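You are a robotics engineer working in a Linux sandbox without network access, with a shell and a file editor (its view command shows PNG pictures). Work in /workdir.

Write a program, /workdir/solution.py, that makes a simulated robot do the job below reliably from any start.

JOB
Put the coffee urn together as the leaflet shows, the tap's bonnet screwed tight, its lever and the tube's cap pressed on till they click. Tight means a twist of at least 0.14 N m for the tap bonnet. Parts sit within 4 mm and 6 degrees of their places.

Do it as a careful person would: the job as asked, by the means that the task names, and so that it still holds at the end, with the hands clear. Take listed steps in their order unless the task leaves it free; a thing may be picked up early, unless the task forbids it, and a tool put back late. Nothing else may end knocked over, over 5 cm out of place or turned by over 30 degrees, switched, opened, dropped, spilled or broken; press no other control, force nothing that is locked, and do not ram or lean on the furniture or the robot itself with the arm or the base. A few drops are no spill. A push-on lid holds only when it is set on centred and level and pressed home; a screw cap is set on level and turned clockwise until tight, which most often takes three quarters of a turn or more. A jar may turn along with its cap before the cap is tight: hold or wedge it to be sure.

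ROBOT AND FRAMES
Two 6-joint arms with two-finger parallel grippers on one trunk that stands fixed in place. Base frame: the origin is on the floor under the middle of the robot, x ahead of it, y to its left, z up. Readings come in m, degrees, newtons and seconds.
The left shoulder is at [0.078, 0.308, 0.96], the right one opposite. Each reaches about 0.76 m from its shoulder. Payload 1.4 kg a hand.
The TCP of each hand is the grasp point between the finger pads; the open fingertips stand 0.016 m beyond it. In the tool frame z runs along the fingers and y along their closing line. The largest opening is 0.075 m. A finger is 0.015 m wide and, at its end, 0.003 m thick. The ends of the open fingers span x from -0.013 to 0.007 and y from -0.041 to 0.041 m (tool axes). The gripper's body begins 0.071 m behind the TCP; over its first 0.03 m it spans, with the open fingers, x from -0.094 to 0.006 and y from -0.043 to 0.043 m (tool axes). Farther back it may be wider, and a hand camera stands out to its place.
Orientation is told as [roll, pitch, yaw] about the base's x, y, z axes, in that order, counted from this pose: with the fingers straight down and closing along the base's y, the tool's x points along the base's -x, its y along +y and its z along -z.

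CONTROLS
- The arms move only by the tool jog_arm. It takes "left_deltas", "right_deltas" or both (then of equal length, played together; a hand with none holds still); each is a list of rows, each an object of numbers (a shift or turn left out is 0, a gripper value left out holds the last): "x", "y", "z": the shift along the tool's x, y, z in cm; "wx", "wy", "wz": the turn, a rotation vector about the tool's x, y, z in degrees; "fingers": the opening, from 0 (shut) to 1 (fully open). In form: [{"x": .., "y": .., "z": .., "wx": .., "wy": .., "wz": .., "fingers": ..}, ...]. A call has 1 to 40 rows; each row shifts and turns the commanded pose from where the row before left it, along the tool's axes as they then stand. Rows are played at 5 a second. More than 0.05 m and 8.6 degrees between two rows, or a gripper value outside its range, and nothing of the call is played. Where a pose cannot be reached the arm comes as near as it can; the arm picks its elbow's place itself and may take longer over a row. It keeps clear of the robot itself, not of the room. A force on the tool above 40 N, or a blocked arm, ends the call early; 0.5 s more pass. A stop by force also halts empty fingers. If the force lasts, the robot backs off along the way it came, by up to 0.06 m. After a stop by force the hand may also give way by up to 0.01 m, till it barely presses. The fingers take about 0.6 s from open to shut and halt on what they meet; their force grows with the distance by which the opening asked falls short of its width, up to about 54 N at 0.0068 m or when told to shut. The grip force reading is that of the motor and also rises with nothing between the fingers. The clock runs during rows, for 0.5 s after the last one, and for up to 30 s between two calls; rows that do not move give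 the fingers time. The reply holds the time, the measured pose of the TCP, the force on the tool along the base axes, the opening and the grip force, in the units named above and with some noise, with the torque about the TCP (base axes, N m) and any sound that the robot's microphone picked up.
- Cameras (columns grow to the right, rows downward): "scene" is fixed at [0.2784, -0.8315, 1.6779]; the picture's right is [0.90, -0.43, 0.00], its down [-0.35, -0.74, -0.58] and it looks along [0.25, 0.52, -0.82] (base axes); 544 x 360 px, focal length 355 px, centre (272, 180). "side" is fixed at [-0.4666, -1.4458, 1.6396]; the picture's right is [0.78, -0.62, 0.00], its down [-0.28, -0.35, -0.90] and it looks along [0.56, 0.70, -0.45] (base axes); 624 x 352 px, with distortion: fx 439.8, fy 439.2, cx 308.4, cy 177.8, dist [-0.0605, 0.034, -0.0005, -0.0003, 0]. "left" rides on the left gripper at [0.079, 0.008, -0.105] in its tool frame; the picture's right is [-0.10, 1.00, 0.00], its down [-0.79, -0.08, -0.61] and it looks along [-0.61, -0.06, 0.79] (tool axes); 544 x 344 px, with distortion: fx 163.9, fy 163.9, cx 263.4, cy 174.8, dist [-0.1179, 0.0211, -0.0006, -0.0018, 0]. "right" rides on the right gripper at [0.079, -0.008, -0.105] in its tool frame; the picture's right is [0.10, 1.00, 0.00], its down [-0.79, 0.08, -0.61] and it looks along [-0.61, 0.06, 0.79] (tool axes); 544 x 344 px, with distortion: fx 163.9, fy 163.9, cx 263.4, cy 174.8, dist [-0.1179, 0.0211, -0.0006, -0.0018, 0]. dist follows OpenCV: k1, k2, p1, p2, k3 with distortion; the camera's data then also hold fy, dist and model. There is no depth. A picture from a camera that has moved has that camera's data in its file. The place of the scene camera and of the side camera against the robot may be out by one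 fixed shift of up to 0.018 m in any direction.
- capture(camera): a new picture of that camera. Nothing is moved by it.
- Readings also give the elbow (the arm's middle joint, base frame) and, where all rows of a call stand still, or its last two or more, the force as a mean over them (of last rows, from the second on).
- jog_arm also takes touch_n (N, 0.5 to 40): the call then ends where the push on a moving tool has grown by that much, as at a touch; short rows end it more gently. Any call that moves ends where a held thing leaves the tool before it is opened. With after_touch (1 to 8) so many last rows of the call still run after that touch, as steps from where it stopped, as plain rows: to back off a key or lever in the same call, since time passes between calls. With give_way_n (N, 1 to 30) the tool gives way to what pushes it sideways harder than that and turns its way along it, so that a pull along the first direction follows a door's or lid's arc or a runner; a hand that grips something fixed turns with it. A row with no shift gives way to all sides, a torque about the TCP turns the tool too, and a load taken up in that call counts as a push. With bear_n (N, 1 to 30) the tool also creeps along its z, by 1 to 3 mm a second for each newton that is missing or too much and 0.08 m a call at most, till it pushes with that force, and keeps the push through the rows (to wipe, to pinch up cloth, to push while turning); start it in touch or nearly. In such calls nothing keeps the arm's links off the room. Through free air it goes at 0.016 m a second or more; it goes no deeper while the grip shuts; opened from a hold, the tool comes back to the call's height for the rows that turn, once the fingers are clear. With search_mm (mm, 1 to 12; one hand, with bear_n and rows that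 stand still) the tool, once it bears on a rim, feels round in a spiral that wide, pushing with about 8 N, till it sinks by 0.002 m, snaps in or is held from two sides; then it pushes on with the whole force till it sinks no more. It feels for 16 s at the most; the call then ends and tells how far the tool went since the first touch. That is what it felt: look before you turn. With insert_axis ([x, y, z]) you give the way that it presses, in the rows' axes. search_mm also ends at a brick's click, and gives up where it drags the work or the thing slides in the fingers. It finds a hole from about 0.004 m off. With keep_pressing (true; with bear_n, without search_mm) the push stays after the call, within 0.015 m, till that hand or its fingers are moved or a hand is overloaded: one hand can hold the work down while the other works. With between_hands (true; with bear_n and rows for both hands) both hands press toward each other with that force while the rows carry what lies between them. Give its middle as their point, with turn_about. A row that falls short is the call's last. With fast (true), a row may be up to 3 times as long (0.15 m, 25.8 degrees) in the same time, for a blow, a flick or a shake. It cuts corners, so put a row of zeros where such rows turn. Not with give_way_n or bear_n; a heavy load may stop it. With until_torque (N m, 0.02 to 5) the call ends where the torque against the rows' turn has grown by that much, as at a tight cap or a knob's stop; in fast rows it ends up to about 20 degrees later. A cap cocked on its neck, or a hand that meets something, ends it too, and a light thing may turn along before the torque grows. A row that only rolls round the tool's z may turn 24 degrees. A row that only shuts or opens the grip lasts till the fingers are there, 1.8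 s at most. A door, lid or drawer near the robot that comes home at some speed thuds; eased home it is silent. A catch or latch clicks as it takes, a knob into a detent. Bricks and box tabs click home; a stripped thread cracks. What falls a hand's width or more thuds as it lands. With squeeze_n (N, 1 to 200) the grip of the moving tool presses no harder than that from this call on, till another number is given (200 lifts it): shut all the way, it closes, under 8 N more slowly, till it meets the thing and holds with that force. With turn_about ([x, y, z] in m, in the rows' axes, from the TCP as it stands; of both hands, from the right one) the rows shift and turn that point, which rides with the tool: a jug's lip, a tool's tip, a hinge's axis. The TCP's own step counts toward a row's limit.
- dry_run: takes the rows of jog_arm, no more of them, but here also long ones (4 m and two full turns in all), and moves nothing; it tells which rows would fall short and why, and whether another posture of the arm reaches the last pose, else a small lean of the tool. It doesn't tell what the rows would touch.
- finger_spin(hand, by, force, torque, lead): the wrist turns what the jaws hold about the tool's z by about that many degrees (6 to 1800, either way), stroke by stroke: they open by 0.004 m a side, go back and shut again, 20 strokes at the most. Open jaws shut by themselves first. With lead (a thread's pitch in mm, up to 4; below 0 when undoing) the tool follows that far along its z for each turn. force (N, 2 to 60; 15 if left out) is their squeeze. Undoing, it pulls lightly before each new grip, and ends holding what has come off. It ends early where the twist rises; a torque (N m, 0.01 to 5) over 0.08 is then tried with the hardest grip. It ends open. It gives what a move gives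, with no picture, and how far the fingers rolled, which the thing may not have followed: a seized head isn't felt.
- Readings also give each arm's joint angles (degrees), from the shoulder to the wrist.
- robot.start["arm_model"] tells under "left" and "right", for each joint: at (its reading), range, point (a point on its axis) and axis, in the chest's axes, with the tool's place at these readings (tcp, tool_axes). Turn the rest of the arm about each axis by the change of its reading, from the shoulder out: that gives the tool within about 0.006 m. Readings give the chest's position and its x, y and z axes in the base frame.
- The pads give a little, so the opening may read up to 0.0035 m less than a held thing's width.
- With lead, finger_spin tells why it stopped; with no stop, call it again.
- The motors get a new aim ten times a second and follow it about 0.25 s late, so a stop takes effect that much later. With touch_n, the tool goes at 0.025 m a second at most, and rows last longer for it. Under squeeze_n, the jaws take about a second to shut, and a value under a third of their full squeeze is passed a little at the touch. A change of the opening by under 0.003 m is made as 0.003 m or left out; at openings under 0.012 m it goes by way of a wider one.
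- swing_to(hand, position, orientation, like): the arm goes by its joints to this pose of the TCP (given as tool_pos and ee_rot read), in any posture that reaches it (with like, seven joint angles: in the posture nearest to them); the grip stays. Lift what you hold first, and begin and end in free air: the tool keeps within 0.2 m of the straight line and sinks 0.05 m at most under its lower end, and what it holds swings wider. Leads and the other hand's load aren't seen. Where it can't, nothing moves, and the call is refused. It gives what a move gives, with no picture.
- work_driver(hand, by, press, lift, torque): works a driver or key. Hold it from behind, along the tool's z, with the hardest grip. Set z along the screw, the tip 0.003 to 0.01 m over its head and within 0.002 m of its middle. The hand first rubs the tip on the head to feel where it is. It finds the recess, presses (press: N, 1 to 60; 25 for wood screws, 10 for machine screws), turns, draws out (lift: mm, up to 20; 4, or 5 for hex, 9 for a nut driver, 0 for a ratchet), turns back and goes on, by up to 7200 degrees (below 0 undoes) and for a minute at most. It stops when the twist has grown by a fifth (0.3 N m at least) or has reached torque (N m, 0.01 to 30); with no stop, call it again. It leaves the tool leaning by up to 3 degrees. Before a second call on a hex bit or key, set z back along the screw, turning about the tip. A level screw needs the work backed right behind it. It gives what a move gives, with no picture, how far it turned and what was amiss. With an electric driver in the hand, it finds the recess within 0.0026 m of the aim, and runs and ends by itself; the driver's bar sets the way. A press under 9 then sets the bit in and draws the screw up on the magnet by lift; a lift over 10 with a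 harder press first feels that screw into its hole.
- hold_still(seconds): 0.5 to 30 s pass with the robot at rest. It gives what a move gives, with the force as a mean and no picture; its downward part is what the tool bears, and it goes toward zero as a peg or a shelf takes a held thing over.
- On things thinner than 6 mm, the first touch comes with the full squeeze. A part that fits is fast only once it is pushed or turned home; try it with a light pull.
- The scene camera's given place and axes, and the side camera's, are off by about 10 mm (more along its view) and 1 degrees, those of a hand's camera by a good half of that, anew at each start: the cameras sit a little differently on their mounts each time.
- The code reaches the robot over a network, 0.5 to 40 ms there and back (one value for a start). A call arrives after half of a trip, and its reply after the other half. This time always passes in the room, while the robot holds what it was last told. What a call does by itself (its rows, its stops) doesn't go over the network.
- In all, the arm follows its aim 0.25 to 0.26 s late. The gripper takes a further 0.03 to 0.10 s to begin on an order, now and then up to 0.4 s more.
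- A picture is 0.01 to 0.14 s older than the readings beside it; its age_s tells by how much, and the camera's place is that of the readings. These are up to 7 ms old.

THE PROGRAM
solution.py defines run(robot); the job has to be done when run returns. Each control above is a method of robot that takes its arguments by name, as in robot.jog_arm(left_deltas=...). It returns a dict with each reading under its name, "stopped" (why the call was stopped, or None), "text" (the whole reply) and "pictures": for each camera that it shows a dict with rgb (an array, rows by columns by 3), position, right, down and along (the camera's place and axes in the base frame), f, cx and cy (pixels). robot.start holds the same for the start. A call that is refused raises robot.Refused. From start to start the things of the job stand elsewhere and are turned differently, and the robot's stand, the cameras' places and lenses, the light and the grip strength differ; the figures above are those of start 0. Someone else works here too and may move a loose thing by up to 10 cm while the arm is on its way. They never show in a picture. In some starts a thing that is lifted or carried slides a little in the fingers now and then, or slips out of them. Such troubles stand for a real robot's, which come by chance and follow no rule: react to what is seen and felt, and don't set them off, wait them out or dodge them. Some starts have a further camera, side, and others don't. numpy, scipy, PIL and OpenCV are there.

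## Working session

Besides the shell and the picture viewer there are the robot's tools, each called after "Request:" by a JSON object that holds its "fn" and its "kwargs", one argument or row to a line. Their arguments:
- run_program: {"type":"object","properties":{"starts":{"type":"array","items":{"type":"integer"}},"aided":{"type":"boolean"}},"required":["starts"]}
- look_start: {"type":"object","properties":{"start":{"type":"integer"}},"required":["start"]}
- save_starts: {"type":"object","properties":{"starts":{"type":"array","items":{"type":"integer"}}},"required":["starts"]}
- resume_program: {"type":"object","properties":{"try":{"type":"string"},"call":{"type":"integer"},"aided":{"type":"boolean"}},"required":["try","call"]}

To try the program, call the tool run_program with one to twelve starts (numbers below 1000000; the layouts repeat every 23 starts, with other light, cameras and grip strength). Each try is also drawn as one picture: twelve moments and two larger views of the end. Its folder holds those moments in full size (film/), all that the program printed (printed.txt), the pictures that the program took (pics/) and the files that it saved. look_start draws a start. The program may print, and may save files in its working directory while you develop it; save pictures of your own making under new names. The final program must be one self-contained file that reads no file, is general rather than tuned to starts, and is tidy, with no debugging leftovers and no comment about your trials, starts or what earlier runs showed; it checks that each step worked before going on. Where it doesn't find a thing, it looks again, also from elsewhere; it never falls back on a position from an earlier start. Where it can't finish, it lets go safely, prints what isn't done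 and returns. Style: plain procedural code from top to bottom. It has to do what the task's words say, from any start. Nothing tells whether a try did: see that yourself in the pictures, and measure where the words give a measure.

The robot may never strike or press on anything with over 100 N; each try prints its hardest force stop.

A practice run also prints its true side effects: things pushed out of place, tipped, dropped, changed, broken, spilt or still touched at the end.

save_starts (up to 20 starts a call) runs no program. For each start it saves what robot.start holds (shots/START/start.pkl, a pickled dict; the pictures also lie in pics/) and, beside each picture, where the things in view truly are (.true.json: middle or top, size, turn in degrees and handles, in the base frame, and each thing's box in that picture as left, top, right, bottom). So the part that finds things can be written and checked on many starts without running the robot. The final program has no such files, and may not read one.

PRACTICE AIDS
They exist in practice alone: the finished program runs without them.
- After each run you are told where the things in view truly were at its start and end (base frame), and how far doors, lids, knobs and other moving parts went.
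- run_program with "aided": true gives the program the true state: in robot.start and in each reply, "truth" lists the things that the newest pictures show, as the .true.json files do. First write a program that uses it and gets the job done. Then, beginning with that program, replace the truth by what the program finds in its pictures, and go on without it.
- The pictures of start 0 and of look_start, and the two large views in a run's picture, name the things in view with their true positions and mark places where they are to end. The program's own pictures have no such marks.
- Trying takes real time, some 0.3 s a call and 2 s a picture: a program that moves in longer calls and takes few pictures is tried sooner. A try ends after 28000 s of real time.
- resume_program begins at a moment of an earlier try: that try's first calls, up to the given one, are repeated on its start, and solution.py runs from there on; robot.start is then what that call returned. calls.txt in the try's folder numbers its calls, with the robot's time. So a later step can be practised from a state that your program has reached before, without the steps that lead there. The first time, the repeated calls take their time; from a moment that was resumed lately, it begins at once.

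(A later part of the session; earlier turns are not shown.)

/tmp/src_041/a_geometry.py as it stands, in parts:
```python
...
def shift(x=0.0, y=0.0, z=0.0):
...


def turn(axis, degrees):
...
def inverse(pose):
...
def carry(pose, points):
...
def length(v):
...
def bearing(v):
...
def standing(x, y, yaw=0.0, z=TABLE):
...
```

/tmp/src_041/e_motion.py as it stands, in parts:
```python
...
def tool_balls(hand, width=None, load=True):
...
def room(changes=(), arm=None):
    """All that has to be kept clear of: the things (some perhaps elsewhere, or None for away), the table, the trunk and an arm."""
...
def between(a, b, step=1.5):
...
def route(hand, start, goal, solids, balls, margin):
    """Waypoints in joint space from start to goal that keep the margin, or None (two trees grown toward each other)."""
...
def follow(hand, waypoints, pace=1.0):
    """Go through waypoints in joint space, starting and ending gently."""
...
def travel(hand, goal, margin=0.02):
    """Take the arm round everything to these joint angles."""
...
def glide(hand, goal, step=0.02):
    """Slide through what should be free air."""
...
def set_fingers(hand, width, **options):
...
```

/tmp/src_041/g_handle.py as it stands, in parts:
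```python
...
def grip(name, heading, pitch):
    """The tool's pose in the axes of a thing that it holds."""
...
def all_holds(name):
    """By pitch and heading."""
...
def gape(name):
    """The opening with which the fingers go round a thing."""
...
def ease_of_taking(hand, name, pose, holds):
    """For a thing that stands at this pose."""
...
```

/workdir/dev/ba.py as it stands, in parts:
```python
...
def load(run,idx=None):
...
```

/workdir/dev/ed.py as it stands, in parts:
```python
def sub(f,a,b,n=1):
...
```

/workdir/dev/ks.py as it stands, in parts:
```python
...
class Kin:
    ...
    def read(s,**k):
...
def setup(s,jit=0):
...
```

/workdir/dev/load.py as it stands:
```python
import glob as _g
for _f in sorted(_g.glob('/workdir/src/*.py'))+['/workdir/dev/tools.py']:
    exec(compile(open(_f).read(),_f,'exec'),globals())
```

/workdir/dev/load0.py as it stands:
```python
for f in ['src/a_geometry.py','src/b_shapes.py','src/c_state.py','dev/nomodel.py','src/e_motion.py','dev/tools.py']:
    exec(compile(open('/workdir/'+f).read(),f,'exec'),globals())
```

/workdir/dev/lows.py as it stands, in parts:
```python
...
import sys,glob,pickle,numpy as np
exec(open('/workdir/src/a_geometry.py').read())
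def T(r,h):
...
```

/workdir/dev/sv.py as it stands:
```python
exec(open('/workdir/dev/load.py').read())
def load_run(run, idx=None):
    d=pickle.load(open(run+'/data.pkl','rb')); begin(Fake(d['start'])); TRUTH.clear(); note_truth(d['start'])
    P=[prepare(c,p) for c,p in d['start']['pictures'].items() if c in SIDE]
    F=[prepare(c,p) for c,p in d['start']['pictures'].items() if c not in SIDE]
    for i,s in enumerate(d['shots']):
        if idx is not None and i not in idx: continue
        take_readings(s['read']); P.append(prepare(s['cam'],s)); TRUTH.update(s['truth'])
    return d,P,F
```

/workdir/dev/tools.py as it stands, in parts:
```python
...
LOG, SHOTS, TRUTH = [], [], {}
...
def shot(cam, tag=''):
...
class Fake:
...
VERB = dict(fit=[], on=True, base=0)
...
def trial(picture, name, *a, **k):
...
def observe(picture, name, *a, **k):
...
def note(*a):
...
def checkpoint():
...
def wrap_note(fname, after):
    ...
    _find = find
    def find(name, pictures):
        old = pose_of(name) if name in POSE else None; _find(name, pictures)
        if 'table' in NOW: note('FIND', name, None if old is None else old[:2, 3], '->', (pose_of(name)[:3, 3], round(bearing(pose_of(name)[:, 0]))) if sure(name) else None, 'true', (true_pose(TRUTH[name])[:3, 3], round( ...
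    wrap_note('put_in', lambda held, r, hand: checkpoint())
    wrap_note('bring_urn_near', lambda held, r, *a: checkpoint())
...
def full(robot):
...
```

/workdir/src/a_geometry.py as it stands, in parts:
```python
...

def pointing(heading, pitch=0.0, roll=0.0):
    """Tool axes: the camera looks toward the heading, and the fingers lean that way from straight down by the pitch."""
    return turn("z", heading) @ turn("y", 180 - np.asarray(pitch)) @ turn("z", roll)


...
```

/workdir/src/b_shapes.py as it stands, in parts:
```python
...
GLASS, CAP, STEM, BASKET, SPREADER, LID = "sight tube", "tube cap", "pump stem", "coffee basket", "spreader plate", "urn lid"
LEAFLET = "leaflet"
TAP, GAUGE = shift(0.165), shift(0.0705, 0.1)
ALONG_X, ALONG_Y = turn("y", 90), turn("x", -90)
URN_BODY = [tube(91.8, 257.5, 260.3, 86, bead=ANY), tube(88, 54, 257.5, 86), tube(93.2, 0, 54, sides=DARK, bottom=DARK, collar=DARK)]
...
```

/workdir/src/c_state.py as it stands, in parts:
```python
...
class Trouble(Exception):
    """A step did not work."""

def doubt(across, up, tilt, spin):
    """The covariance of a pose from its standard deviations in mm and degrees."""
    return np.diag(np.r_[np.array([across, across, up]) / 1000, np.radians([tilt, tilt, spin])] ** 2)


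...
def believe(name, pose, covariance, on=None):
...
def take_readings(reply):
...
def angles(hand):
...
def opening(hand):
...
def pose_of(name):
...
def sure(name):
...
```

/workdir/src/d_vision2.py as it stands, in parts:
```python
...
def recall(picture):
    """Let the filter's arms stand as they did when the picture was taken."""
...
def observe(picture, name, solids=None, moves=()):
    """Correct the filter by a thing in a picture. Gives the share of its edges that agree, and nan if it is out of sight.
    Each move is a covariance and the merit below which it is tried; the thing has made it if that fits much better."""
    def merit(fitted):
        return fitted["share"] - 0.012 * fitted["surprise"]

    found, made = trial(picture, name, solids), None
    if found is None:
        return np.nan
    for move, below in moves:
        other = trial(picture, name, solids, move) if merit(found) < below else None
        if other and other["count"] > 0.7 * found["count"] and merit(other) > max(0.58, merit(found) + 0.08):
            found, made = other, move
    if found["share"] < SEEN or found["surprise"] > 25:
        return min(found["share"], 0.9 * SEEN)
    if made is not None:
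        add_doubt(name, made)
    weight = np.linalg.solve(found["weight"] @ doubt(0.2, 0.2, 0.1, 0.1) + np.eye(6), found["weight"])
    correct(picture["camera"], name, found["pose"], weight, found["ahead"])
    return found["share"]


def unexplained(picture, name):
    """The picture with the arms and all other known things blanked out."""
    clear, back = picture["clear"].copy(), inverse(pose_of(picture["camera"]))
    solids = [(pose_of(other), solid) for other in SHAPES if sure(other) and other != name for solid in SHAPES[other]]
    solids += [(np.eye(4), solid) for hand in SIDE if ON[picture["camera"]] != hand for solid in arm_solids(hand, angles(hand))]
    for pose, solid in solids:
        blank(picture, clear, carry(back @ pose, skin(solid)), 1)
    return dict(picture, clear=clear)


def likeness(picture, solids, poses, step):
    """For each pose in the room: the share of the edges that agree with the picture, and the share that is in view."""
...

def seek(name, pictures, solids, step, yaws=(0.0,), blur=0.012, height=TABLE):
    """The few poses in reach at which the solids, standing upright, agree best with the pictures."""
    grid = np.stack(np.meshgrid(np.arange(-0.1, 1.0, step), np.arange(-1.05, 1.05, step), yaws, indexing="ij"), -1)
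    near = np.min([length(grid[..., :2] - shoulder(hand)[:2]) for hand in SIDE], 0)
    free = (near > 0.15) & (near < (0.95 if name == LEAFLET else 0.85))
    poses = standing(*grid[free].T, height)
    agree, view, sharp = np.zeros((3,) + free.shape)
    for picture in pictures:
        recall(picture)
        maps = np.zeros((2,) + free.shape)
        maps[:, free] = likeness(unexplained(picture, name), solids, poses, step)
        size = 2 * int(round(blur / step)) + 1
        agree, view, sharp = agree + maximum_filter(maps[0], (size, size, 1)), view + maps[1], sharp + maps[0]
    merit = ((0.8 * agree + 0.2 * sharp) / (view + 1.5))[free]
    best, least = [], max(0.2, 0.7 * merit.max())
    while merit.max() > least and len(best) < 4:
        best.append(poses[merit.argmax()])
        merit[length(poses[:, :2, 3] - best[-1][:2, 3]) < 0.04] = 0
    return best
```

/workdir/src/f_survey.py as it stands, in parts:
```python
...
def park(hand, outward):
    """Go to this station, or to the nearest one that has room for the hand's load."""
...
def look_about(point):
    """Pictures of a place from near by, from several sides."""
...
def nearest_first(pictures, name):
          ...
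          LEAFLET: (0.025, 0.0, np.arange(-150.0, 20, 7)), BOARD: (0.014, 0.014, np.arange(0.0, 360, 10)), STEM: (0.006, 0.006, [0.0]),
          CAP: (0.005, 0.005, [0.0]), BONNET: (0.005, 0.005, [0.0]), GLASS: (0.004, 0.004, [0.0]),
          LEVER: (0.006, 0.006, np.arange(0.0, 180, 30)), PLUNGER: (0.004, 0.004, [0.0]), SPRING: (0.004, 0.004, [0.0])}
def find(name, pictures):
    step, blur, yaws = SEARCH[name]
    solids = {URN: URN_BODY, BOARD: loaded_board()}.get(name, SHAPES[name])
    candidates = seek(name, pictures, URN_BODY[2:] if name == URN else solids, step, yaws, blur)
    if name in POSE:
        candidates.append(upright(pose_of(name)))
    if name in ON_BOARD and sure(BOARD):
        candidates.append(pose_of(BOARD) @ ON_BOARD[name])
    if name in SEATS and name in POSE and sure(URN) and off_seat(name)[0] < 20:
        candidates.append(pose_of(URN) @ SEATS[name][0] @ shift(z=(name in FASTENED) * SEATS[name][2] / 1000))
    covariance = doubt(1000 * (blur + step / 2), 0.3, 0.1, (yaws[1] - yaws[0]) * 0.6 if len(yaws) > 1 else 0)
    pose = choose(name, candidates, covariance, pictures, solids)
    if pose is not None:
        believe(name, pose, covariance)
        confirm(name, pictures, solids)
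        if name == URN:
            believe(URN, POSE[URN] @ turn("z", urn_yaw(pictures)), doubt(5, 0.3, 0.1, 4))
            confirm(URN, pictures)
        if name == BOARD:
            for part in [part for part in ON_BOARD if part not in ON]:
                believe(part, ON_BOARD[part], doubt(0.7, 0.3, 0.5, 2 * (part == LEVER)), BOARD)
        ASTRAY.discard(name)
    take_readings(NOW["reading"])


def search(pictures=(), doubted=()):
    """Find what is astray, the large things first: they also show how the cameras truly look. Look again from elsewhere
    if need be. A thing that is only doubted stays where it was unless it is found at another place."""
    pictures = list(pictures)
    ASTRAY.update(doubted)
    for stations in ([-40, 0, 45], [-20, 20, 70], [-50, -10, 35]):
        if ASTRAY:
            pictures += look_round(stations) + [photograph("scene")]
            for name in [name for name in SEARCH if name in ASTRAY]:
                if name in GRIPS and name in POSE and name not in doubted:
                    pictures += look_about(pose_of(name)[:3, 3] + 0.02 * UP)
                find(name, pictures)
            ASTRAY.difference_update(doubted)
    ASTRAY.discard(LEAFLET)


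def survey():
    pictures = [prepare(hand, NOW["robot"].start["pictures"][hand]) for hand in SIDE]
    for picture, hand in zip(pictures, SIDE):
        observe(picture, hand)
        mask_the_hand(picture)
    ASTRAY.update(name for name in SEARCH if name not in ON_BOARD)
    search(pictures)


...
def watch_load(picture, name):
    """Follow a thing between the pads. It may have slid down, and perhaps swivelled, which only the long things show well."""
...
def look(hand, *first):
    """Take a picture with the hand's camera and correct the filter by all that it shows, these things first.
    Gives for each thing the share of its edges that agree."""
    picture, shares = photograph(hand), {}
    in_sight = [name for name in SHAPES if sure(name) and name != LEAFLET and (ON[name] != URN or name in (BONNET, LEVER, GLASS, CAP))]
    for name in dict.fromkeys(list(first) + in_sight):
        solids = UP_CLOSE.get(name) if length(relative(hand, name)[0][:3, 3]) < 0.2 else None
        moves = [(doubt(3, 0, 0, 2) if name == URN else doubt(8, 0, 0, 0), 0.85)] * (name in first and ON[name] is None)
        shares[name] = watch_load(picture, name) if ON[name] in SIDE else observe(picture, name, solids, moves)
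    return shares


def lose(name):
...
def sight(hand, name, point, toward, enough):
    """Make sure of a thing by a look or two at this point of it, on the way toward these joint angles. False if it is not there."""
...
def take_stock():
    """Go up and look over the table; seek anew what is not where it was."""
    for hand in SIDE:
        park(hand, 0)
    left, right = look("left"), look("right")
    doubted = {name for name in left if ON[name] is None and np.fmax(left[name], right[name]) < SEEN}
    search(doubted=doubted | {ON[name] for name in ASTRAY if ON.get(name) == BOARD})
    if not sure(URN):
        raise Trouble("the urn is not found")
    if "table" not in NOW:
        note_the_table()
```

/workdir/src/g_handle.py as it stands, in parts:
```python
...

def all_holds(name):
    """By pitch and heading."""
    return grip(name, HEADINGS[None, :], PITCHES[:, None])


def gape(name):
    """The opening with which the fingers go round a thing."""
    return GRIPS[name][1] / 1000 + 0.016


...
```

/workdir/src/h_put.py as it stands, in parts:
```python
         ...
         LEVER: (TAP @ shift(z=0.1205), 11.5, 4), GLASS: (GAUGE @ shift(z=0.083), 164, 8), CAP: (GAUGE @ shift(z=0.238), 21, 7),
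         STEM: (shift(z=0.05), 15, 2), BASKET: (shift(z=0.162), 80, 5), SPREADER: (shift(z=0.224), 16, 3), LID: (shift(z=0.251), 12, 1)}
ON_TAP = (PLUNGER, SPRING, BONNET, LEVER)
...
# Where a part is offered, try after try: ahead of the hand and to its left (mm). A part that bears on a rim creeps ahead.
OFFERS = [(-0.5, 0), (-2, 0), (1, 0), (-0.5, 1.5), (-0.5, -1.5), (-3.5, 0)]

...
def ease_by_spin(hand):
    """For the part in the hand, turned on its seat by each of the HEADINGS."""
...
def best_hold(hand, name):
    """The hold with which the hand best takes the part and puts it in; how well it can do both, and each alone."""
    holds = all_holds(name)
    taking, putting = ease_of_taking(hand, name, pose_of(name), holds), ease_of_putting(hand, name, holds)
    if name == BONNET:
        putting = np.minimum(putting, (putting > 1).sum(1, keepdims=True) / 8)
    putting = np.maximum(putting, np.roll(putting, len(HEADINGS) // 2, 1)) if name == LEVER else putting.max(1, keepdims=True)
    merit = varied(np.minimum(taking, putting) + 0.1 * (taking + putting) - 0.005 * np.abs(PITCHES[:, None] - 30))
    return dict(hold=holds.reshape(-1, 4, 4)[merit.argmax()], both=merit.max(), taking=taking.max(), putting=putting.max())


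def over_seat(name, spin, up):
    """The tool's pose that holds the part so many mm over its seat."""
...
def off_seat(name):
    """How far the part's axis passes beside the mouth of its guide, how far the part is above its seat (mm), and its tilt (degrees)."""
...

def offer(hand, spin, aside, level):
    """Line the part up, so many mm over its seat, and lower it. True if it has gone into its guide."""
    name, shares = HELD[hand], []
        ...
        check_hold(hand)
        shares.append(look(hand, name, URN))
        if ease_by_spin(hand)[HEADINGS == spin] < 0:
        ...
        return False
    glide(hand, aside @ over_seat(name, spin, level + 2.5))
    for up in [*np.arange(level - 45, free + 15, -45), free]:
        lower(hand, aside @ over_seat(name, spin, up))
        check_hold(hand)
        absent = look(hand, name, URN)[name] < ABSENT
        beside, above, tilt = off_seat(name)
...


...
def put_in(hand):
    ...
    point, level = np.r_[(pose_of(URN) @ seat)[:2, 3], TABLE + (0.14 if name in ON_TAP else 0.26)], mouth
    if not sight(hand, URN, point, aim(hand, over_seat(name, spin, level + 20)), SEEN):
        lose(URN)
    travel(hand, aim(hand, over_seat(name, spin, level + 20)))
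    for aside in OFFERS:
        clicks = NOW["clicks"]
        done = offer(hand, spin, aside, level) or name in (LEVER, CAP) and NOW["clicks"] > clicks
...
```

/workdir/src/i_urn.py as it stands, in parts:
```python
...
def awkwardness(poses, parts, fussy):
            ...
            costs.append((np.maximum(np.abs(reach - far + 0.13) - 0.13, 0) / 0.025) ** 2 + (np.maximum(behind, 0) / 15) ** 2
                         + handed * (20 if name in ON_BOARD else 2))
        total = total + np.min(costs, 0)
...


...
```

View /workdir/pics/a.png

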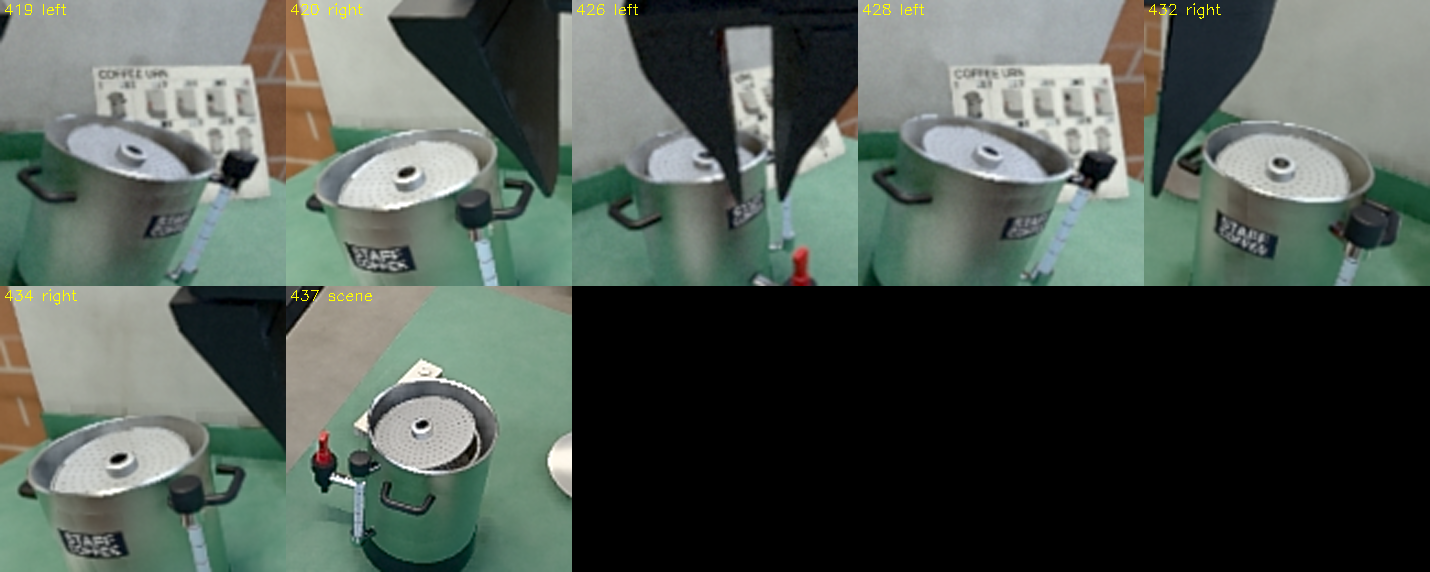

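```bash
cd /workdir; cp -r src /tmp/src_044; cat > /tmp/e.py <<'E'
exec(open('/workdir/dev/ed.py').read())
sub('b_shapes','LEAFLET = "leaflet"\n','LEAFLET = "leaflet"\nWIDE = (BASKET, SPREADER, LID)\n')
sub('d_vision2','''    if found is None:
        return np.nan
    for move''','''    if found is None or name == URN and found["count"] < 60:
        return np.nan
    for move''')
sub('f_survey','watch_load(picture, name) if ON[name] in SIDE else','watch_load(picture, name) if ON[name] == hand else')
sub('h_put','LID: (shift(z=0.251), 12, 1)}','LID: (shift(z=0.251), 12, -1)}')
sub('h_put','''def offer(hand, spin, aside, level):''','''def watch(hand):
    """Look at the part in the hand and at the urn. A wide part hides the urn from that hand, so the other one looks too."""
    name = HELD[hand]
    shares = look(hand, name, URN)
    if name in WIDE:
        shares[URN] = np.fmax(shares[URN], look(OTHER[hand], URN, name)[URN])
    return shares


def offer(hand, spin, aside, level):''')
sub('h_put','shares.append(look(hand, name, URN))','shares.append(watch(hand))')
sub('h_put','absent = look(hand, name, URN)[name] < ABSENT','absent = watch(hand)[name] < ABSENT')
sub('h_put','''level + 2.5))
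''','''level + 2.5))
    glide(hand, aside @ over_seat(name, spin, max(free, level - 7)), 0.003)
''')
sub('h_put','''    if not sight(hand, URN, point, aim(hand, over_seat(name, spin, level + 20)), SEEN):
        lose(URN)
    travel(hand, aim(hand, over_seat(name, spin, level + 20)))
    for aside in OFFERS:
''','''    if name not in WIDE and not sight(hand, URN, point, aim(hand, over_seat(name, spin, level + 20)), SEEN):
        lose(URN)
    travel(hand, aim(hand, over_seat(name, spin, level + 20)))
    if name in WIDE and not sight(OTHER[hand], URN, point, angles(OTHER[hand]), SEEN):
        lose(URN)
    for aside in OFFERS * (2 if name == LID else 1):
''')
sub('h_put','OFFERS = [(-0.5, 0), (-2, 0), (1, 0), (-0.5, 1.5), (-0.5, -1.5), (-3.5, 0)]','OFFERS = np.array([(-0.5, 0), (-2, 0), (1, 0), (-0.5, 1.5), (-0.5, -1.5), (-3.5, 0)])')
sub('i_urn','handed * (20 if name in ON_BOARD else 2))','handed * (20 if name in ON_BOARD or fussy and name == parts[0] else 2))')
E
cat dev/ed.py; python3 /tmp/e.py; cat dev/ks.sh; sed -n 1,200p dev/kin.py 2>/dev/null | cut -c1-220 | head -70; ls dev
```

```text
def sub(f,a,b,n=1):
    f='/workdir/'+f; s=open(f).read(); assert s.count(a)>=1,(f,a[:70]); open(f,'w').write(s.replace(a,b) if n==0 else s.replace(a,b,n))
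def cut(f,start,end,new):
    f='/workdir/'+f; s=open(f).read(); i=s.index(start); j=s.index(end,i) if end else len(s); open(f,'w').write(s[:i]+new+s[j:])
#!/bin/bash
export OMP_NUM_THREADS=1 OPENBLAS_NUM_THREADS=1
cd /workdir
timeout 560 python3 dev/ks.py "range($1,$2,2)" > /tmp/k0.txt 2>&1 &
timeout 560 python3 dev/ks.py "range($1+1,$2,2)" > /tmp/k1.txt 2>&1
wait; cat /tmp/k0.txt /tmp/k1.txt
import numpy as np
from scipy.spatial.transform import Rotation as Rot
SIGN={'left':1,'right':-1}
DOWN=np.diag([-1.,1.,-1.])
LO=np.array([-148,-88,2,-88,2,-118.]);HI=np.array([173,118,175,88,178,118.])
def rx(a):
    c,s=np.cos(np.radians(a)),np.sin(np.radians(a));return np.array([[1,0,0],[0,c,-s],[0,s,c]])
def ry(a):
    c,s=np.cos(np.radians(a)),np.sin(np.radians(a));return np.array([[c,0,s],[0,1,0],[-s,0,c]])
def rz(a):
    c,s=np.cos(np.radians(a)),np.sin(np.radians(a));return np.array([[c,-s,0],[s,c,0],[0,0,1]])
TCP=np.array([0.044,0,0.1663])
def chain(hand,q):
    s=SIGN[hand];Y=rz(-s*q[0])
    p0=np.array([0.06,0.3*s,0.96])
    p1=p0+Y@[0.02,0,0]
    p2=p1+Y@ry(q[1])@[0,0,0.264]
    p3=p2+Y@ry(q[1]+q[2]-90)@[0.245,0,0.06]
    P=Y@ry(q[1]+q[2]+q[3]-180)
    p4=p3+P@[0,0,-0.074]
    R=P@rx(s*(q[4]-90))@rz(s*q[5])@DOWN
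    return [p0,p1,p2,p3,p4,p4+R@TCP],R
def fk(hand,q):
    P,R=chain(hand,q);return P[-1],R
L2=np.hypot(0.245,0.06);A2=np.degrees(np.arctan2(0.06,0.245))
def ik(hand,p,R):
    s=SIGN[hand];W=p-R@TCP-[0.06,0.3*s,0.96]
    yaw=np.degrees(np.arctan2(W[1],W[0]))
    M=rz(-yaw)@R@DOWN
    b=np.degrees(np.arcsin(np.clip(-M[1,2],-1,1)))
    ph=np.degrees(np.arctan2(M[0,2],M[2,2]))
    c=np.degrees(np.arctan2(M[1,0],M[1,1]))
    r=np.hypot(W[0],W[1])-0.02+0.074*np.sin(np.radians(ph));h=W[2]+0.074*np.cos(np.radians(ph))
    d=np.hypot(r,h);k=(d*d-0.264**2-L2**2)/(2*0.264*L2)
    if abs(k)>1: return None
    e=np.arccos(k)
    q1=np.degrees(np.arctan2(r,h)-np.arctan2(L2*np.sin(e),0.264+L2*np.cos(e)))
    q2=np.degrees(e)+A2
    return np.array([-s*yaw,q1,q2,ph+180-q1-q2,90+s*b,s*c])
def margin(hand,p,R):
    q=ik(hand,p,R)
    if q is None: return -99
    return min((q-LO).min(),(HI-q).min(),q[2]-A2-10)
def tool(yaw,pitch=0,roll=0):
    "yaw: heading in which the camera looks; pitch>0: fingers lean that way"
    return rz(yaw)@ry(-pitch)@rx(roll)@DOWN
def rpy(R): return Rot.from_matrix(R@DOWN).as_euler('xyz',degrees=True)
def from_rpy(e): return Rot.from_euler('xyz',e,degrees=True).as_matrix()@DOWN
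if __name__=='__main__':
    import pickle
    for s in [0,1,13]:
        d=pickle.load(open(f'shots/{s}/start.pkl','rb'))
        for h in SIGN:
            q=np.array(d[h+'_joint angles'])[[0,1,3,4,5,6]]
            p,R=fk(h,q);print((p-d[h+'_tool_pos']).round(4),(rpy(R)-d[h+'_ee_rot']).round(2),(ik(h,p,R)-q).round(3))
    # reach table: for TCP height z and tilt, the max radius and the headings
    for z in [0.76,0.8,0.85,0.9,0.95,1.0,1.05,1.1,1.15,1.2]:
        out=[]
        for pitch in [-80,-60,-45,-30,-15,0,15,30,45,60,75,90]:
            best=(0,0)
            for yaw in range(0,181,10):
                for r in np.arange(0.8,0.2,-0.01):
                    if r<best[0]: break
                    if margin('left',np.array([0.06+r,0.3,z]),tool(yaw,pitch))>3:
                        if r>best[0]: best=(r,yaw)
                        break
            out.append('%d:%.2f@%3d'%(pitch,*best))
        print(z,' '.join(out))
__pycache__
ba.py
build.sh
cam.py
dbg.py
dv.py
ed.py
em.py
fing.py
ih.py
intr.py
kin.py
ks.py
ks.sh
lay.py
layouts.pkl
lg.py
load.py
load0.py
lows.py
mk_lay.py
mont.py
nomodel.py
nt.sh
plot.py
rp.py
sba.pkl
sba.py
sba2.py
shapes.py
shots.py
shp.py
shp2.py
slips.py
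sm.sh
stub.sh
sv.py
t1.py
t2.py
t3.py
t4.py
t5.py
t6.py
t7.py
t8.py
t9.py
tl.py
tools.py
vis.py
zoom.pyTraceback (most recent call last):
  File "/tmp/e.py", line 2, in <module>
    sub('b_shapes','LEAFLET = "leaflet"\n','LEAFLET = "leaflet"\nWIDE = (BASKET, SPREADER, LID)\n')
    ~~~^^^^^^^^^^^^^^^^^^^^^^^^^^^^^^^^^^^^^^^^^^^^^^^^^^^^^^^^^^^^^^^^^^^^^^^^^^^^^^^^^^^^^^^^^^^^
  File "<string>", line 2, in sub
FileNotFoundError: [Errno 2] No such file or directory: '/workdir/b_shapes'
```

```bash
cd /workdir; cat > dev/ed.py <<'E'
def _p(f): return '/workdir/'+(f if '/' in f else 'src/'+f+'.py')
def sub(f,a,b,n=1):
    f=_p(f); s=open(f).read(); assert s.count(a)>=1,(f,a[:70]); open(f,'w').write(s.replace(a,b) if n==0 else s.replace(a,b,n))
def cut(f,start,end,new):
    f=_p(f); s=open(f).read(); i=s.index(start); j=s.index(end,i) if end else len(s); open(f,'w').write(s[:i]+new+s[j:])
E
python3 /tmp/e.py; cat dev/ks.py | cut -c1-240; ls runs/044_start8 | tr '\n' ' '
```

```text
# kinematic stand-in: tests the planning only
import os; os.environ["KIN"]="1"
exec(open('/workdir/dev/load.py').read())
import sys, traceback
LAY=pickle.load(open('/workdir/dev/layouts.pkl','rb'))
class Kin:
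    class Refused(Exception): pass
    def __init__(s):
        s.T={h:links(h,station(h,45))[3] for h in SIDE}; s.w={h:0.03 for h in SIDE}; s.t=0; s.start=dict(s.read(),pictures={}); s.turned=0
    def read(s,**k):
        r=dict(time=s.t,text='',stopped=None)
        for h in SIDE:
            T=s.T[h]; e=Rotation.from_matrix((T@turn('y',180))[:3,:3]).as_euler('xyz',degrees=True)
            r.update({h+'_tool_pos':T[:3,3],h+'_ee_rot':e,h+'_gripper_width':s.w[h],h+'_ft_force':[0,0,0],h+'_joint angles':np.insert(joints_for(h,T),2,0)})
        r.update(k); return r
    def jog_arm(s,**k):
        for h in SIDE:
            for row in k.get(h+'_deltas',()):
                d=np.array([row.get(a,0) for a in ('x','y','z','wx','wy','wz')],float)
                if length(d[:3])>5 or length(d[3:])>8.6: print('   ROW TOO LONG',d)
                s.T[h]=s.T[h]@nudge(np.r_[d[:3]/100,np.radians(d[3:])]); s.t+=0.2
                if slack(joints_for(h,s.T[h]))<-1: print('   OUT OF REACH',h,joints_for(h,s.T[h])); raise RuntimeError
                if 'fingers' in row: s.w[h]=row['fingers']*OPEN or NOW['w']
        s.t+=0.5
        if 'until_torque' in k:
            s.turned+=sum(length(np.array([r.get(a,0) for a in('wx','wy','wz')])) for h in SIDE for r in k.get(h+'_deltas',())); EV.append('.')
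            if s.turned>1080: return s.read(stopped='torque')
        return s.read(text='heard: snap' if 'bear_n' in k else '')
EV=[]
def look(hand,*first,**k): return {n:1.0 for n in first}
def take_stock():
    ASTRAY.clear()
    for h in SIDE: travel(h,station(h,0))
def press_home(hand, clicks): return True
def pushing(hand,q,f): return links(hand,q)[3]
def report(t): raise t
def check_hold(hand): pass
_approach=approach
def approach(hand,name,hold,width):
    NOW['w']=width-0.016; _approach(hand,name,hold,width)
    EV.append('%s:%s%.0f'%(hand[0].upper(),name.split()[-1][:4],np.degrees(np.arccos(-(pose_of(name)@hold)[2,2]))))
_haul=haul
def haul(hand,hold,width,path):
    _haul(hand,hold,width,path); EV.append('(%s %.2f %.2f %.0f)'%('tap' if width>.02 else 'handle',*POSE[URN][:2,3],bearing(POSE[URN][:,0]))); TR.append(path)
_set_down=set_down
def set_down(hand,spot): n=HELD[hand]; _set_down(hand,spot); EV.append('(down %.2f %.2f)'%tuple(POSE[n][:2,3]))
_dn=stroke_lid_near
def stroke_lid_near():
    r=_dn(); EV.append('(drawn %s)'%r); return r
_orbit=orbit
def orbit(hand,name,degrees,drop=0.0,**k):
    went,st=_orbit(hand,name,degrees,drop,**k)
    return (-5 if st else went),st
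TR=[]
def setup(s,jit=0):
    robot=Kin(); begin(robot); EV.clear(); TR.clear()
    R=np.random.default_rng(s); G=standing(*R.normal(0,0.015*jit,2),R.normal(0,2*jit),0)
    for n,p in LAY[s%23].items(): believe(n,G@p,doubt(.5,.2,.1,.5))
    for n,p in ON_BOARD.items(): believe(n,p,doubt(.5,.2,.1,.5),BOARD)
    for h in SIDE: POSE[h+' camera']=shift(*CAM0[h][:3,3]); POSE[h+' camera'][:3,:3]=Rotation.from_matrix(CAM0[h][:3,:3]).as_matrix(); ON[h+' camera']=h
    note_the_table(); return robot
def survey(): pass
_begin=begin
if __name__=='__main__':
  for s in eval(sys.argv[1]):
    begin=_begin; robot=setup(s,s>=23); t0=time.time(); begin=lambda r:None
    try: run(robot); res='ok'
    except Exception as e: res='FAIL %r'%e; (print(traceback.format_exc(limit=-1)[-300:]) if not isinstance(e,Trouble) else 0)
    print(s,res,'%.0fs sim %.0fs cpu'%(robot.t,time.time()-t0),' '.join(EV).replace('. ','.'),flush=True)
calls.txt ck0017.pkl ck0059.pkl ck0085.pkl ck0127.pkl ck0224.pkl ck0261.pkl ck0298.pkl ck0337.pkl ck0365.pkl ck0399.pkl ck0430.pkl ck0463.pkl data.pkl dbg film film.png notes.txt pics printed.txt solution.py 
```

```bash
cd /workdir; cat > /tmp/e.py <<'E'
exec(open('/workdir/dev/ed.py').read())
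cut('g_handle','def all_holds(name):','def gape(name)','''def all_holds(name):
    """By pitch and heading. A thing that lies may also be taken with the camera on its other side; the fingertips stay off the table."""
    pose = pose_of(name)
    tools = pose @ grip(name, HEADINGS[None, :], (np.r_[-PITCHES, PITCHES] if lies(pose) else PITCHES)[:, None])
    tips = carry(tools, np.array([[-0.005, 0, 0.016], [0.004, 0, 0.016]]))[..., 2].min(-1)
    return inverse(pose) @ shift(z=np.maximum(carry(pose, SKINS[name])[:, 2].min() + 0.001 - tips, 0)) @ tools


''')
sub('a_geometry','def pointing(','''def lies(pose):
    return pose[2, 2] < 0.5


def pointing(''')
sub('h_put','0.005 * np.abs(PITCHES[:, None] - 30))','0.005 * np.abs(np.degrees(np.arcsin(-holds[..., 2, 0])) - 30))')
E
python3 /tmp/e.py; cat > dev/t10.py <<'E'
exec(open('/workdir/dev/ks.py').read().split("if __name__")[0])
FALLEN = {PLUNGER: (99, 0), SPRING: (90, 0), LEVER: (98, 0), GLASS: (90, 0), CAP: (90, 0), STEM: (97, 0)}
begin=_begin; setup(8)
for n in list(POSE):
    if n in SHAPES and n!=URN: del POSE[n],ON[n]
POSE[URN]=standing(0.55,-0.05,180)
for name,(t,sp) in FALLEN.items():
    rest=turn('y',t)@turn('z',sp)@shift(z=-GRIPS[name][0]/1000); rest=shift(z=-carry(rest,SKINS[name])[:,2].min())@rest
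    print(name)
    for x,y in ((0.3,-0.3),(0.4,-0.4),(0.5,-0.35),(0.62,-0.35),(0.27,-0.05)):
        s=''
        for yaw in range(0,360,20):
            believe(name,standing(x,y,yaw)@rest,doubt(1,1,1,1))
            o=[best_hold(h,name) for h in SIDE]
            c='D' if max(a['both'] for a in o)>0.3 else '.'
            if c=='.':
                for h in SIDE:
                    H=all_holds(name); tk=ease_of_taking(h,name,pose_of(name),H)
                    if tk.max()>0.3 and c=='.': c='t'
                    for r in (0.3,0.4,0.5,0.58) if tk.max()>0.3 else ():
                        if np.minimum(tk,ease_of_taking(h,name,standing(0.06+r*.8,(0.3+r*.6)*SIDE[h]),H).max(1,keepdims=True)).max()>0.3: c='s';break
            s+=c
        print('  ',x,y,s)
    del POSE[name],ON[name]
E
time python3 dev/t10.py
```

```text
tap plungerTraceback (most recent call last):
  File "/workdir/dev/t10.py", line 14, in <module>
    o=[best_hold(h,name) for h in SIDE]
       ~~~~~~~~~^^^^^^^^
  File "/workdir/src/h_put.py", line 37, in best_hold
    merit = varied(np.minimum(taking, putting) + 0.1 * (taking + putting) - 0.005 * np.abs(np.degrees(np.arcsin(-holds[..., 2, 0])) - 30))
  File "/workdir/src/g_handle.py", line 59, in varied
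    return merit + (merit > 0.5) * RANDOM.uniform(0, 0.15 * NOW["setbacks"], merit.shape)
                                                            ~~~^^^^^^^^^^^^
KeyError: 'setbacks'

real	0m0.456s
user	0m0.523s
sys	0m0.067s
```

```bash
cd /workdir; sed -i 's/^begin=_begin; setup(8)/begin=_begin; setup(8); NOW["setbacks"]=0/' dev/t10.py; time python3 dev/t10.py
```

```text
tap plunger
   0.3 -0.3 DDDDDDDD...DDDDDDD
   0.4 -0.4 DDDDDDDDDDDDDDDDDD
   0.5 -0.35 ...DDDDDDDDDDDD...
   0.62 -0.35 ......DDDDDDD.....
   0.27 -0.05 ..DDDDt.....DDDDD.
tap spring
   0.3 -0.3 DDDDDDDDD.DDDDDDDD
   0.4 -0.4 DDDDDDDDDDDDDDDDDD
   0.5 -0.35 .DDDDDDDDDDDDDDDD.
   0.62 -0.35 ......DDDDDDD.....
   0.27 -0.05 ..DDDDD.....DDDDD.
tap lever
   0.3 -0.3 DDDDDDDD...DDDDDDD
   0.4 -0.4 DDDDDDtttttDDDDDDD
   0.5 -0.35 ..DDDDDtttttDDDD..
   0.62 -0.35 .....DDtttttDD....
   0.27 -0.05 ..DDDDD.....DDDDD.
sight tube
   0.3 -0.3 DDDDDDDDs.sDDDDDDD
   0.4 -0.4 DDDDDDDDDDDDDDDDDD
   0.5 -0.35 .DDDDDDDDDDDDDDDD.
   0.62 -0.35 ......DDDDDDD.....
   0.27 -0.05 ..DDDDD.....DDDDD.
tube cap
   0.3 -0.3 DDDDDDDDD.DDDDDDDD
   0.4 -0.4 DDDDDDDDDDDDDDDDDD
   0.5 -0.35 .DDDDDDDDDDDDDDDDD
   0.62 -0.35 ....DDDDDDDDDDD...
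   0.27 -0.05 .tDDDDDt...tDDDDDt
pump stem
   0.3 -0.3 DDsDDDDs...sDDDDDD
   0.4 -0.4 ssDDDDsssssDDDDsss
   0.5 -0.35 ...sssDsssssDDss..
   0.62 -0.35 ......ssssssD.....
   0.27 -0.05 ..DDsDs.....ssDDD.
real	1m10.198s
user	1m8.679s
sys	0m1.703s
```

```bash
cd /workdir; cat > /tmp/e.py <<'E'
exec(open('/workdir/dev/ed.py').read())
sub('c_state','''def doubt(across, up, tilt, spin):
    """The covariance of a pose from its standard deviations in mm and degrees."""
    return np.diag(np.r_[np.array([across, across, up]) / 1000, np.radians([tilt, tilt, spin])] ** 2)
''','''def doubt(across, up, tilt, spin, pose=np.eye(4)):
    """The covariance of a pose from its standard deviations in mm and degrees."""
    axes = np.kron(np.eye(2), pose[:3, :3])
    return axes.T @ np.diag(np.r_[np.array([across, across, up]) / 1000, np.radians([tilt, tilt, spin])] ** 2) @ axes
''')
sub('d_vision2','''def unexplained(picture, name):
    """The picture with the arms and all other known things blanked out."""''','''def unexplained(picture, but=""):
    """The picture with the arms and the known things blanked out, but for one and what is on it."""''')
sub('d_vision2','if sure(other) and other != name for solid in SHAPES[other]]','if sure(other) and but not in (other, ON[other]) for solid in SHAPES[other]]')
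sub('d_vision2','likeness(unexplained(picture, name), solids','likeness(unexplained(picture), solids')
sub('d_vision2','yaws=(0.0,), blur=0.012, height=TABLE):','yaws, blur):')
sub('d_vision2','standing(*grid[free].T, height)','standing(*grid[free].T)')
cut('f_survey','''          CAP: (0.005, 0.005, [0.0]), BONNET''','def find(','''          CAP: (0.005, 0.005, [0.0]), BONNET: (0.005, 0.005, [0.0])}


''')
cut('f_survey','''    if name in ON_BOARD and sure(BOARD):
        candidates''','''    covariance = doubt(1000''','')
sub('f_survey','def search(pictures','''# How a part may come to rest: the lean of its axis, and its turn about that axis.
ASKEW = [(lean, 0) for lean in range(2, 29, 2)]
RESTS = {PLUNGER: [(90, 0), (99, 0)], SPRING: [(90, 0)], BONNET: [(90, 0)], LEVER: [(98, 0), (90, 90)], GLASS: [(90, 0)], CAP: [(90, 0)],
         STEM: [(97, 0)] * len(ASKEW) + ASKEW, BASKET: ASKEW, SPREADER: ASKEW, LID: ASKEW}


def over(name, points):
    """Which of the points lie over the body of the urn or of the board."""
    x, y, _ = np.abs(carry(inverse(pose_of(name)), points)).T
    half_x, half_y, _, radius, _ = SHAPES[name][0]["size"]
    return (x < half_x) & (y < half_y) & (np.hypot(x, y) < radius)


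def resting(name, place, spread, count):
    """Random poses in which a part may have come to rest round this place: on the table, the board or the urn."""
    rests = np.array([(0, 0)] * (len(RESTS[name]) // 4 + 1) + RESTS[name], float)
    rests = turn("y", rests[:, 0]) @ turn("z", rests[:, 1]) @ shift(z=-SKINS[name][:, 2].max() / 2)
    rests = shift(z=-carry(rests, SKINS[name])[..., 2].min(1)) @ rests
    spots = standing(*place[:2], RANDOM.uniform(0, 360, count)) @ standing(RANDOM.exponential(spread, count), 0, RANDOM.uniform(0, 360, count), 0)
    if sure(BOARD):
        spots[:, 2, 3] += over(BOARD, spots[:, :3, 3]) * 0.022
    if sure(URN) and name in INNER:
        spots[:, 2, 3] += over(URN, spots[:, :3, 3]) * (SEATS[name][0][2, 3] + RANDOM.uniform(-15, SEATS[name][1] + 20, count) / 1000)
    return spots @ RANDOM.choice(rests, count)


def likeliest(name, pictures, poses, step):
    """The few unlike ones among these poses that agree best with the pictures."""
    total, ends = 0, carry(poses, np.outer([0, max(SKINS[name][:, 2].max(), 0.06)], UP))
    for picture in pictures:
        recall(picture)
        total = total + likeness(unexplained(picture, URN if name in INNER else BOARD), SHAPES[name], poses, step)
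    merit, best = total[0] / (total[1] + 1.5), []
    for _ in range(6):
        best.append(poses[merit.argmax()])
        merit[length(ends - ends[merit.argmax()]).max(1) < 5 * step] = -1
    return best


def settle(name, pose, pictures):
    """Believe a part to rest about at this pose and fit it to the nearest pictures. Gives the share of its edges that then agree."""
    level = pose[2, 3] < TABLE + 0.05 and (lies(pose) or pose[2, 2] > 0.9999)
    believe(name, pose, doubt(3, 0.3, 0.1, 5 * (lies(pose) or name == LEVER), pose) if level else doubt(3, 3, 3, 0))
    used, shares = [], []
    for picture in nearest_first(pictures, name):
        recall(picture)
        used += [picture] if len(used) < 5 and observe(picture, name) >= 0 else []
    for picture in used:
        recall(picture)
        shares += [found["share"] for found in [trial(picture, name)] if found]
    return (sum(shares) + 0.3) / (len(shares) + 0.6) + 0.03 * level


def recover(name, pictures):
    """Seek a part that was lost, however it may lie now: first far round its last place, then from close by."""
    last = [pose_of(name)] + [pose_of(URN) @ SEATS[name][0] @ shift(z=(name in FASTENED) * SEATS[name][2] / 1000)] * int(off_seat(name)[0] < 20)
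    best, middle = last[0], np.array([[0, 0, SKINS[name][:, 2].max() / 2]])
    for spread, count, step in ((0.12, 200000, 0.006), (0.008, 30000, 0.003)):
        place = carry(best, middle)
        pictures += look_about(np.r_[place[0, :2], TABLE + 0.02 + 0.24 * over(URN, place)])
        candidates = last + [best] + likeliest(name, pictures[-16:], resting(name, place[0], spread, count), step)
        before, merits = (dict(POSE), dict(ON), dict(BENT), dict(NOW)), []
        for pose in candidates:
            NOW["doubt"] = NOW["doubt"].copy()
            merits.append(settle(name, pose, pictures))
            for store, kept in zip((POSE, ON, BENT, NOW), before):
                store.update(kept)
        best = candidates[int(np.argmax(merits))]
        take_readings(NOW["reading"])
    if max(merits) > 0.68 - 0.02 * NOW["setbacks"]:
        settle(name, best, pictures)
        ASTRAY.discard(name)
        take_readings(NOW["reading"])


def search(pictures''')
sub('f_survey','''            for name in [name for name in SEARCH if name in ASTRAY]:
                if name in GRIPS and name in POSE and name not in doubted:
                    pictures += look_about(pose_of(name)[:3, 3] + 0.02 * UP)
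                find(name, pictures)
            ASTRAY.difference_update(doubted)
''','''            lost = [name for name in GRIPS if name in ASTRAY and name in POSE and name not in doubted]
            for name in [name for name in SEARCH if name in ASTRAY and name not in lost]:
                find(name, pictures)
            ASTRAY.difference_update(doubted)
            for name in lost:
                recover(name, pictures)
''')
sub('f_survey','ASTRAY.update(name for name in SEARCH if name not in ON_BOARD)','ASTRAY.update(SEARCH)')
sub('f_survey','else doubt(8, 0, 0, 0), 0.85)]','else doubt(8, 0, 0, 0, POSE[name]), 0.85)]')
sub('f_survey','if ON[name] is None and np.fmax','if ON[name] is None and POSE[name][2, 3] < TABLE + 0.005 and np.fmax')
sub('b_shapes','WIDE = (BASKET, SPREADER, LID)\n','WIDE, INNER = (BASKET, SPREADER, LID), (STEM, BASKET, SPREADER, LID)\n')
sub('dev/tools.py',"    wrap_note('put_in',","""    _settle = settle
    def settle(name, pose, pictures):
        r = _settle(name, pose, pictures); P = POSE[name]
        VERB.setdefault('cand', []).append('%.2f(%.3f %.3f %.3f t%.0f b%.0f)' % (r, *carry(P, np.array([[0, 0, SKINS[name][:, 2].max() / 2]]))[0], np.degrees(np.arccos(min(1, P[2, 2]))), bearing(P[:, 2]))); return r
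    _recover = recover
    def recover(name, pictures):
        checkpoint(); VERB['cand'] = []; t0 = time.time(); _recover(name, pictures); c = VERB['cand']; t = TRUTH.get(name)
        note('RECOVER', name, sure(name), c[-1] if sure(name) else '', 'others', sorted(set(c))[::-1][:3], 'true', t and (t['centre'], t.get('tilt'), t['yaw']), '%.0fs' % (time.time() - t0))
    wrap_note('put_in',""")
E
python3 /tmp/e.py; grep -n "SEARCH\|unexplained(\|seek(" src/*.py dev/tools.py dev/sv.py | cut -c1-160; grep -n "TAKEN\|LET GO" runs/044_start8/notes.txt | cut -c1-90
```

```text
src/d_vision2.py:42:def unexplained(picture, but=""):
src/d_vision2.py:69:def seek(name, pictures, solids, step, yaws, blur):
src/d_vision2.py:79:        maps[:, free] = likeness(unexplained(picture), solids, poses, step)
src/f_survey.py:108:SEARCH = {URN: (0.012, 0.036, [0.0]), SPREADER: (0.008, 0.016, [0.0]), LID: (0.008, 0.016, [0.0]), BASKET: (0.006, 0.012, [0.0]),
src/f_survey.py:114:    step, blur, yaws = SEARCH[name]
src/f_survey.py:116:    candidates = seek(name, pictures, URN_BODY[2:] if name == URN else solids, step, yaws, blur)
src/f_survey.py:165:        total = total + likeness(unexplained(picture, URN if name in INNER else BOARD), SHAPES[name], poses, step)
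src/f_survey.py:218:            for name in [name for name in SEARCH if name in ASTRAY and name not in lost]:
src/f_survey.py:231:    ASTRAY.update(SEARCH)
13:69 132s TAKEN left pitch 30 tap plunger est in urn [362.1 -59.6  56.4] tilt 0.1 | true 
25:84 149s LET GO tap plunger est in urn [163.6  -0.6  80.4] tilt 0.5 | true in urn [164.9
32:100 168s TAKEN left pitch 30 tap spring est in urn [324.4 -17.1  56.8] tilt 0.5 | true 
54:126 192s LET GO tap spring est in urn [165.5  -1.1 115.3] tilt 0.4 | true in urn [163.6
61:142 211s TAKEN left pitch 30 tap bonnet est in urn [ 325.7 -117.    34. ] tilt 0.1 | tr
87:223 350s LET GO tap bonnet est in urn [168.    1.  103.2] tilt 1.2 | true in urn [164.3
94:239 369s TAKEN left pitch 30 tap lever est in urn [280.9  25.6  56.4] tilt 0.4 | true i
107:260 394s LET GO tap lever est in urn [165.5   1.2 121.1] tilt 1.1 | true in urn [164.3
114:276 414s TAKEN right pitch 52 sight tube est in urn [241.6  63.9  36.7] tilt 0.3 | tru
135:297 442s LET GO sight tube est in urn [70.8 97.7 90.8] tilt 0.2 | true in urn [ 69.4 1
142:313 461s TAKEN left pitch 45 tube cap est in urn [130.1  71.6  34. ] tilt 0.1 | true i
155:336 487s LET GO tube cap est in urn [ 72.8 102.3 235.3] tilt 1.6 | true in urn [71. 99
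162:352 506s TAKEN right pitch 45 pump stem est in urn [-131.9  174.9   32.9] tilt 0.4 | t
173:364 522s LET GO pump stem est in urn [-0.5 -1.  53.1] tilt 0.2 | true in urn [-1.   0.
180:380 541s TAKEN right pitch 55 coffee basket est in urn [-233.7   44.4   28.6] tilt 1.4
195:398 564s LET GO coffee basket est in urn [  0.7   0.1 165.3] tilt 0.1 | true in urn [-
202:414 584s TAKEN right pitch 45 spreader plate est in urn [-258.1  303.8   34. ] tilt 0.
214:429 601s LET GO spreader plate est in urn [  0.9   1.1 225.6] tilt 0.0 | true in urn [
221:445 620s TAKEN left pitch 45 urn lid est in urn [ 287.6 -296.7   27.6] tilt 1.6 | true
234:462 641s LET GO urn lid est in urn [ -0.3  -1.3 252.7] tilt 0.2 | true in urn [-1.6 -0
```

```bash
cd /workdir; cat >> dev/tools.py <<'E'

# ---- practice: let parts go on the way, to try the recovery
def start_number(): return int(os.getcwd().split('start')[-1])
def dropping(robot, parts, drops, share=(0.1, 1.0), limit=3):
    global parts_left, put_in
    R = np.random.default_rng(start_number()); todo = list(parts); drops = list(drops); real = put_in
    def parts_left():
        left = [n for n in todo if ON.get(n) != URN]
        if left and NOW['setbacks'] >= limit:
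            note('GIVEN UP', left[0]); todo.remove(left[0]); NOW['setbacks'] = 0
            if left[0] in ASTRAY: ASTRAY.discard(left[0]); POSE.pop(left[0]); ON.pop(left[0])
            return left[1:]
        return left
    def put_in(hand):
        name = HELD[hand]
        if name not in drops: return real(hand)
        drops.remove(name); spin = HEADINGS[ease_by_spin(hand).argmax()]; park(OTHER[hand], 45)
        path = route(hand, angles(hand), aim(hand, over_seat(name, spin, SEATS[name][1] + 20)), room(arm=OTHER[hand]), tool_balls(hand), 0.02)
        q = np.concatenate([between(a, b, 0.5) for a, b in zip([angles(hand)] + path, path)]); q = q[:max(2, int(len(q) * R.uniform(*share)))]
        follow(hand, list(q[1::4]) + [q[-1]], 0.7); at = pose_of(name)[:3, 3]
        set_fingers(hand, opening(hand) + 0.006); jog(hand, [{}] * 5); shot('scene')
        note('DROPPED', name, at, name in TRUTH and (TRUTH[name]['centre'], TRUTH[name].get('tilt')))
        raise Trouble('dropped on purpose')
    full(robot)
E
cat > solution.py <<'E'
exec(open('/workdir/dev/load.py').read())
def run(robot):
    if start_number() == 8: dropping(robot, list(SEATS)[:7], list(SEATS)[:7], (0.2, 0.8))
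    else: dropping(robot, INNER, WIDE, (0.9, 1.0))
E
python3 -c "
exec(open('/workdir/dev/load.py').read())"
```

```text
(no output)
```

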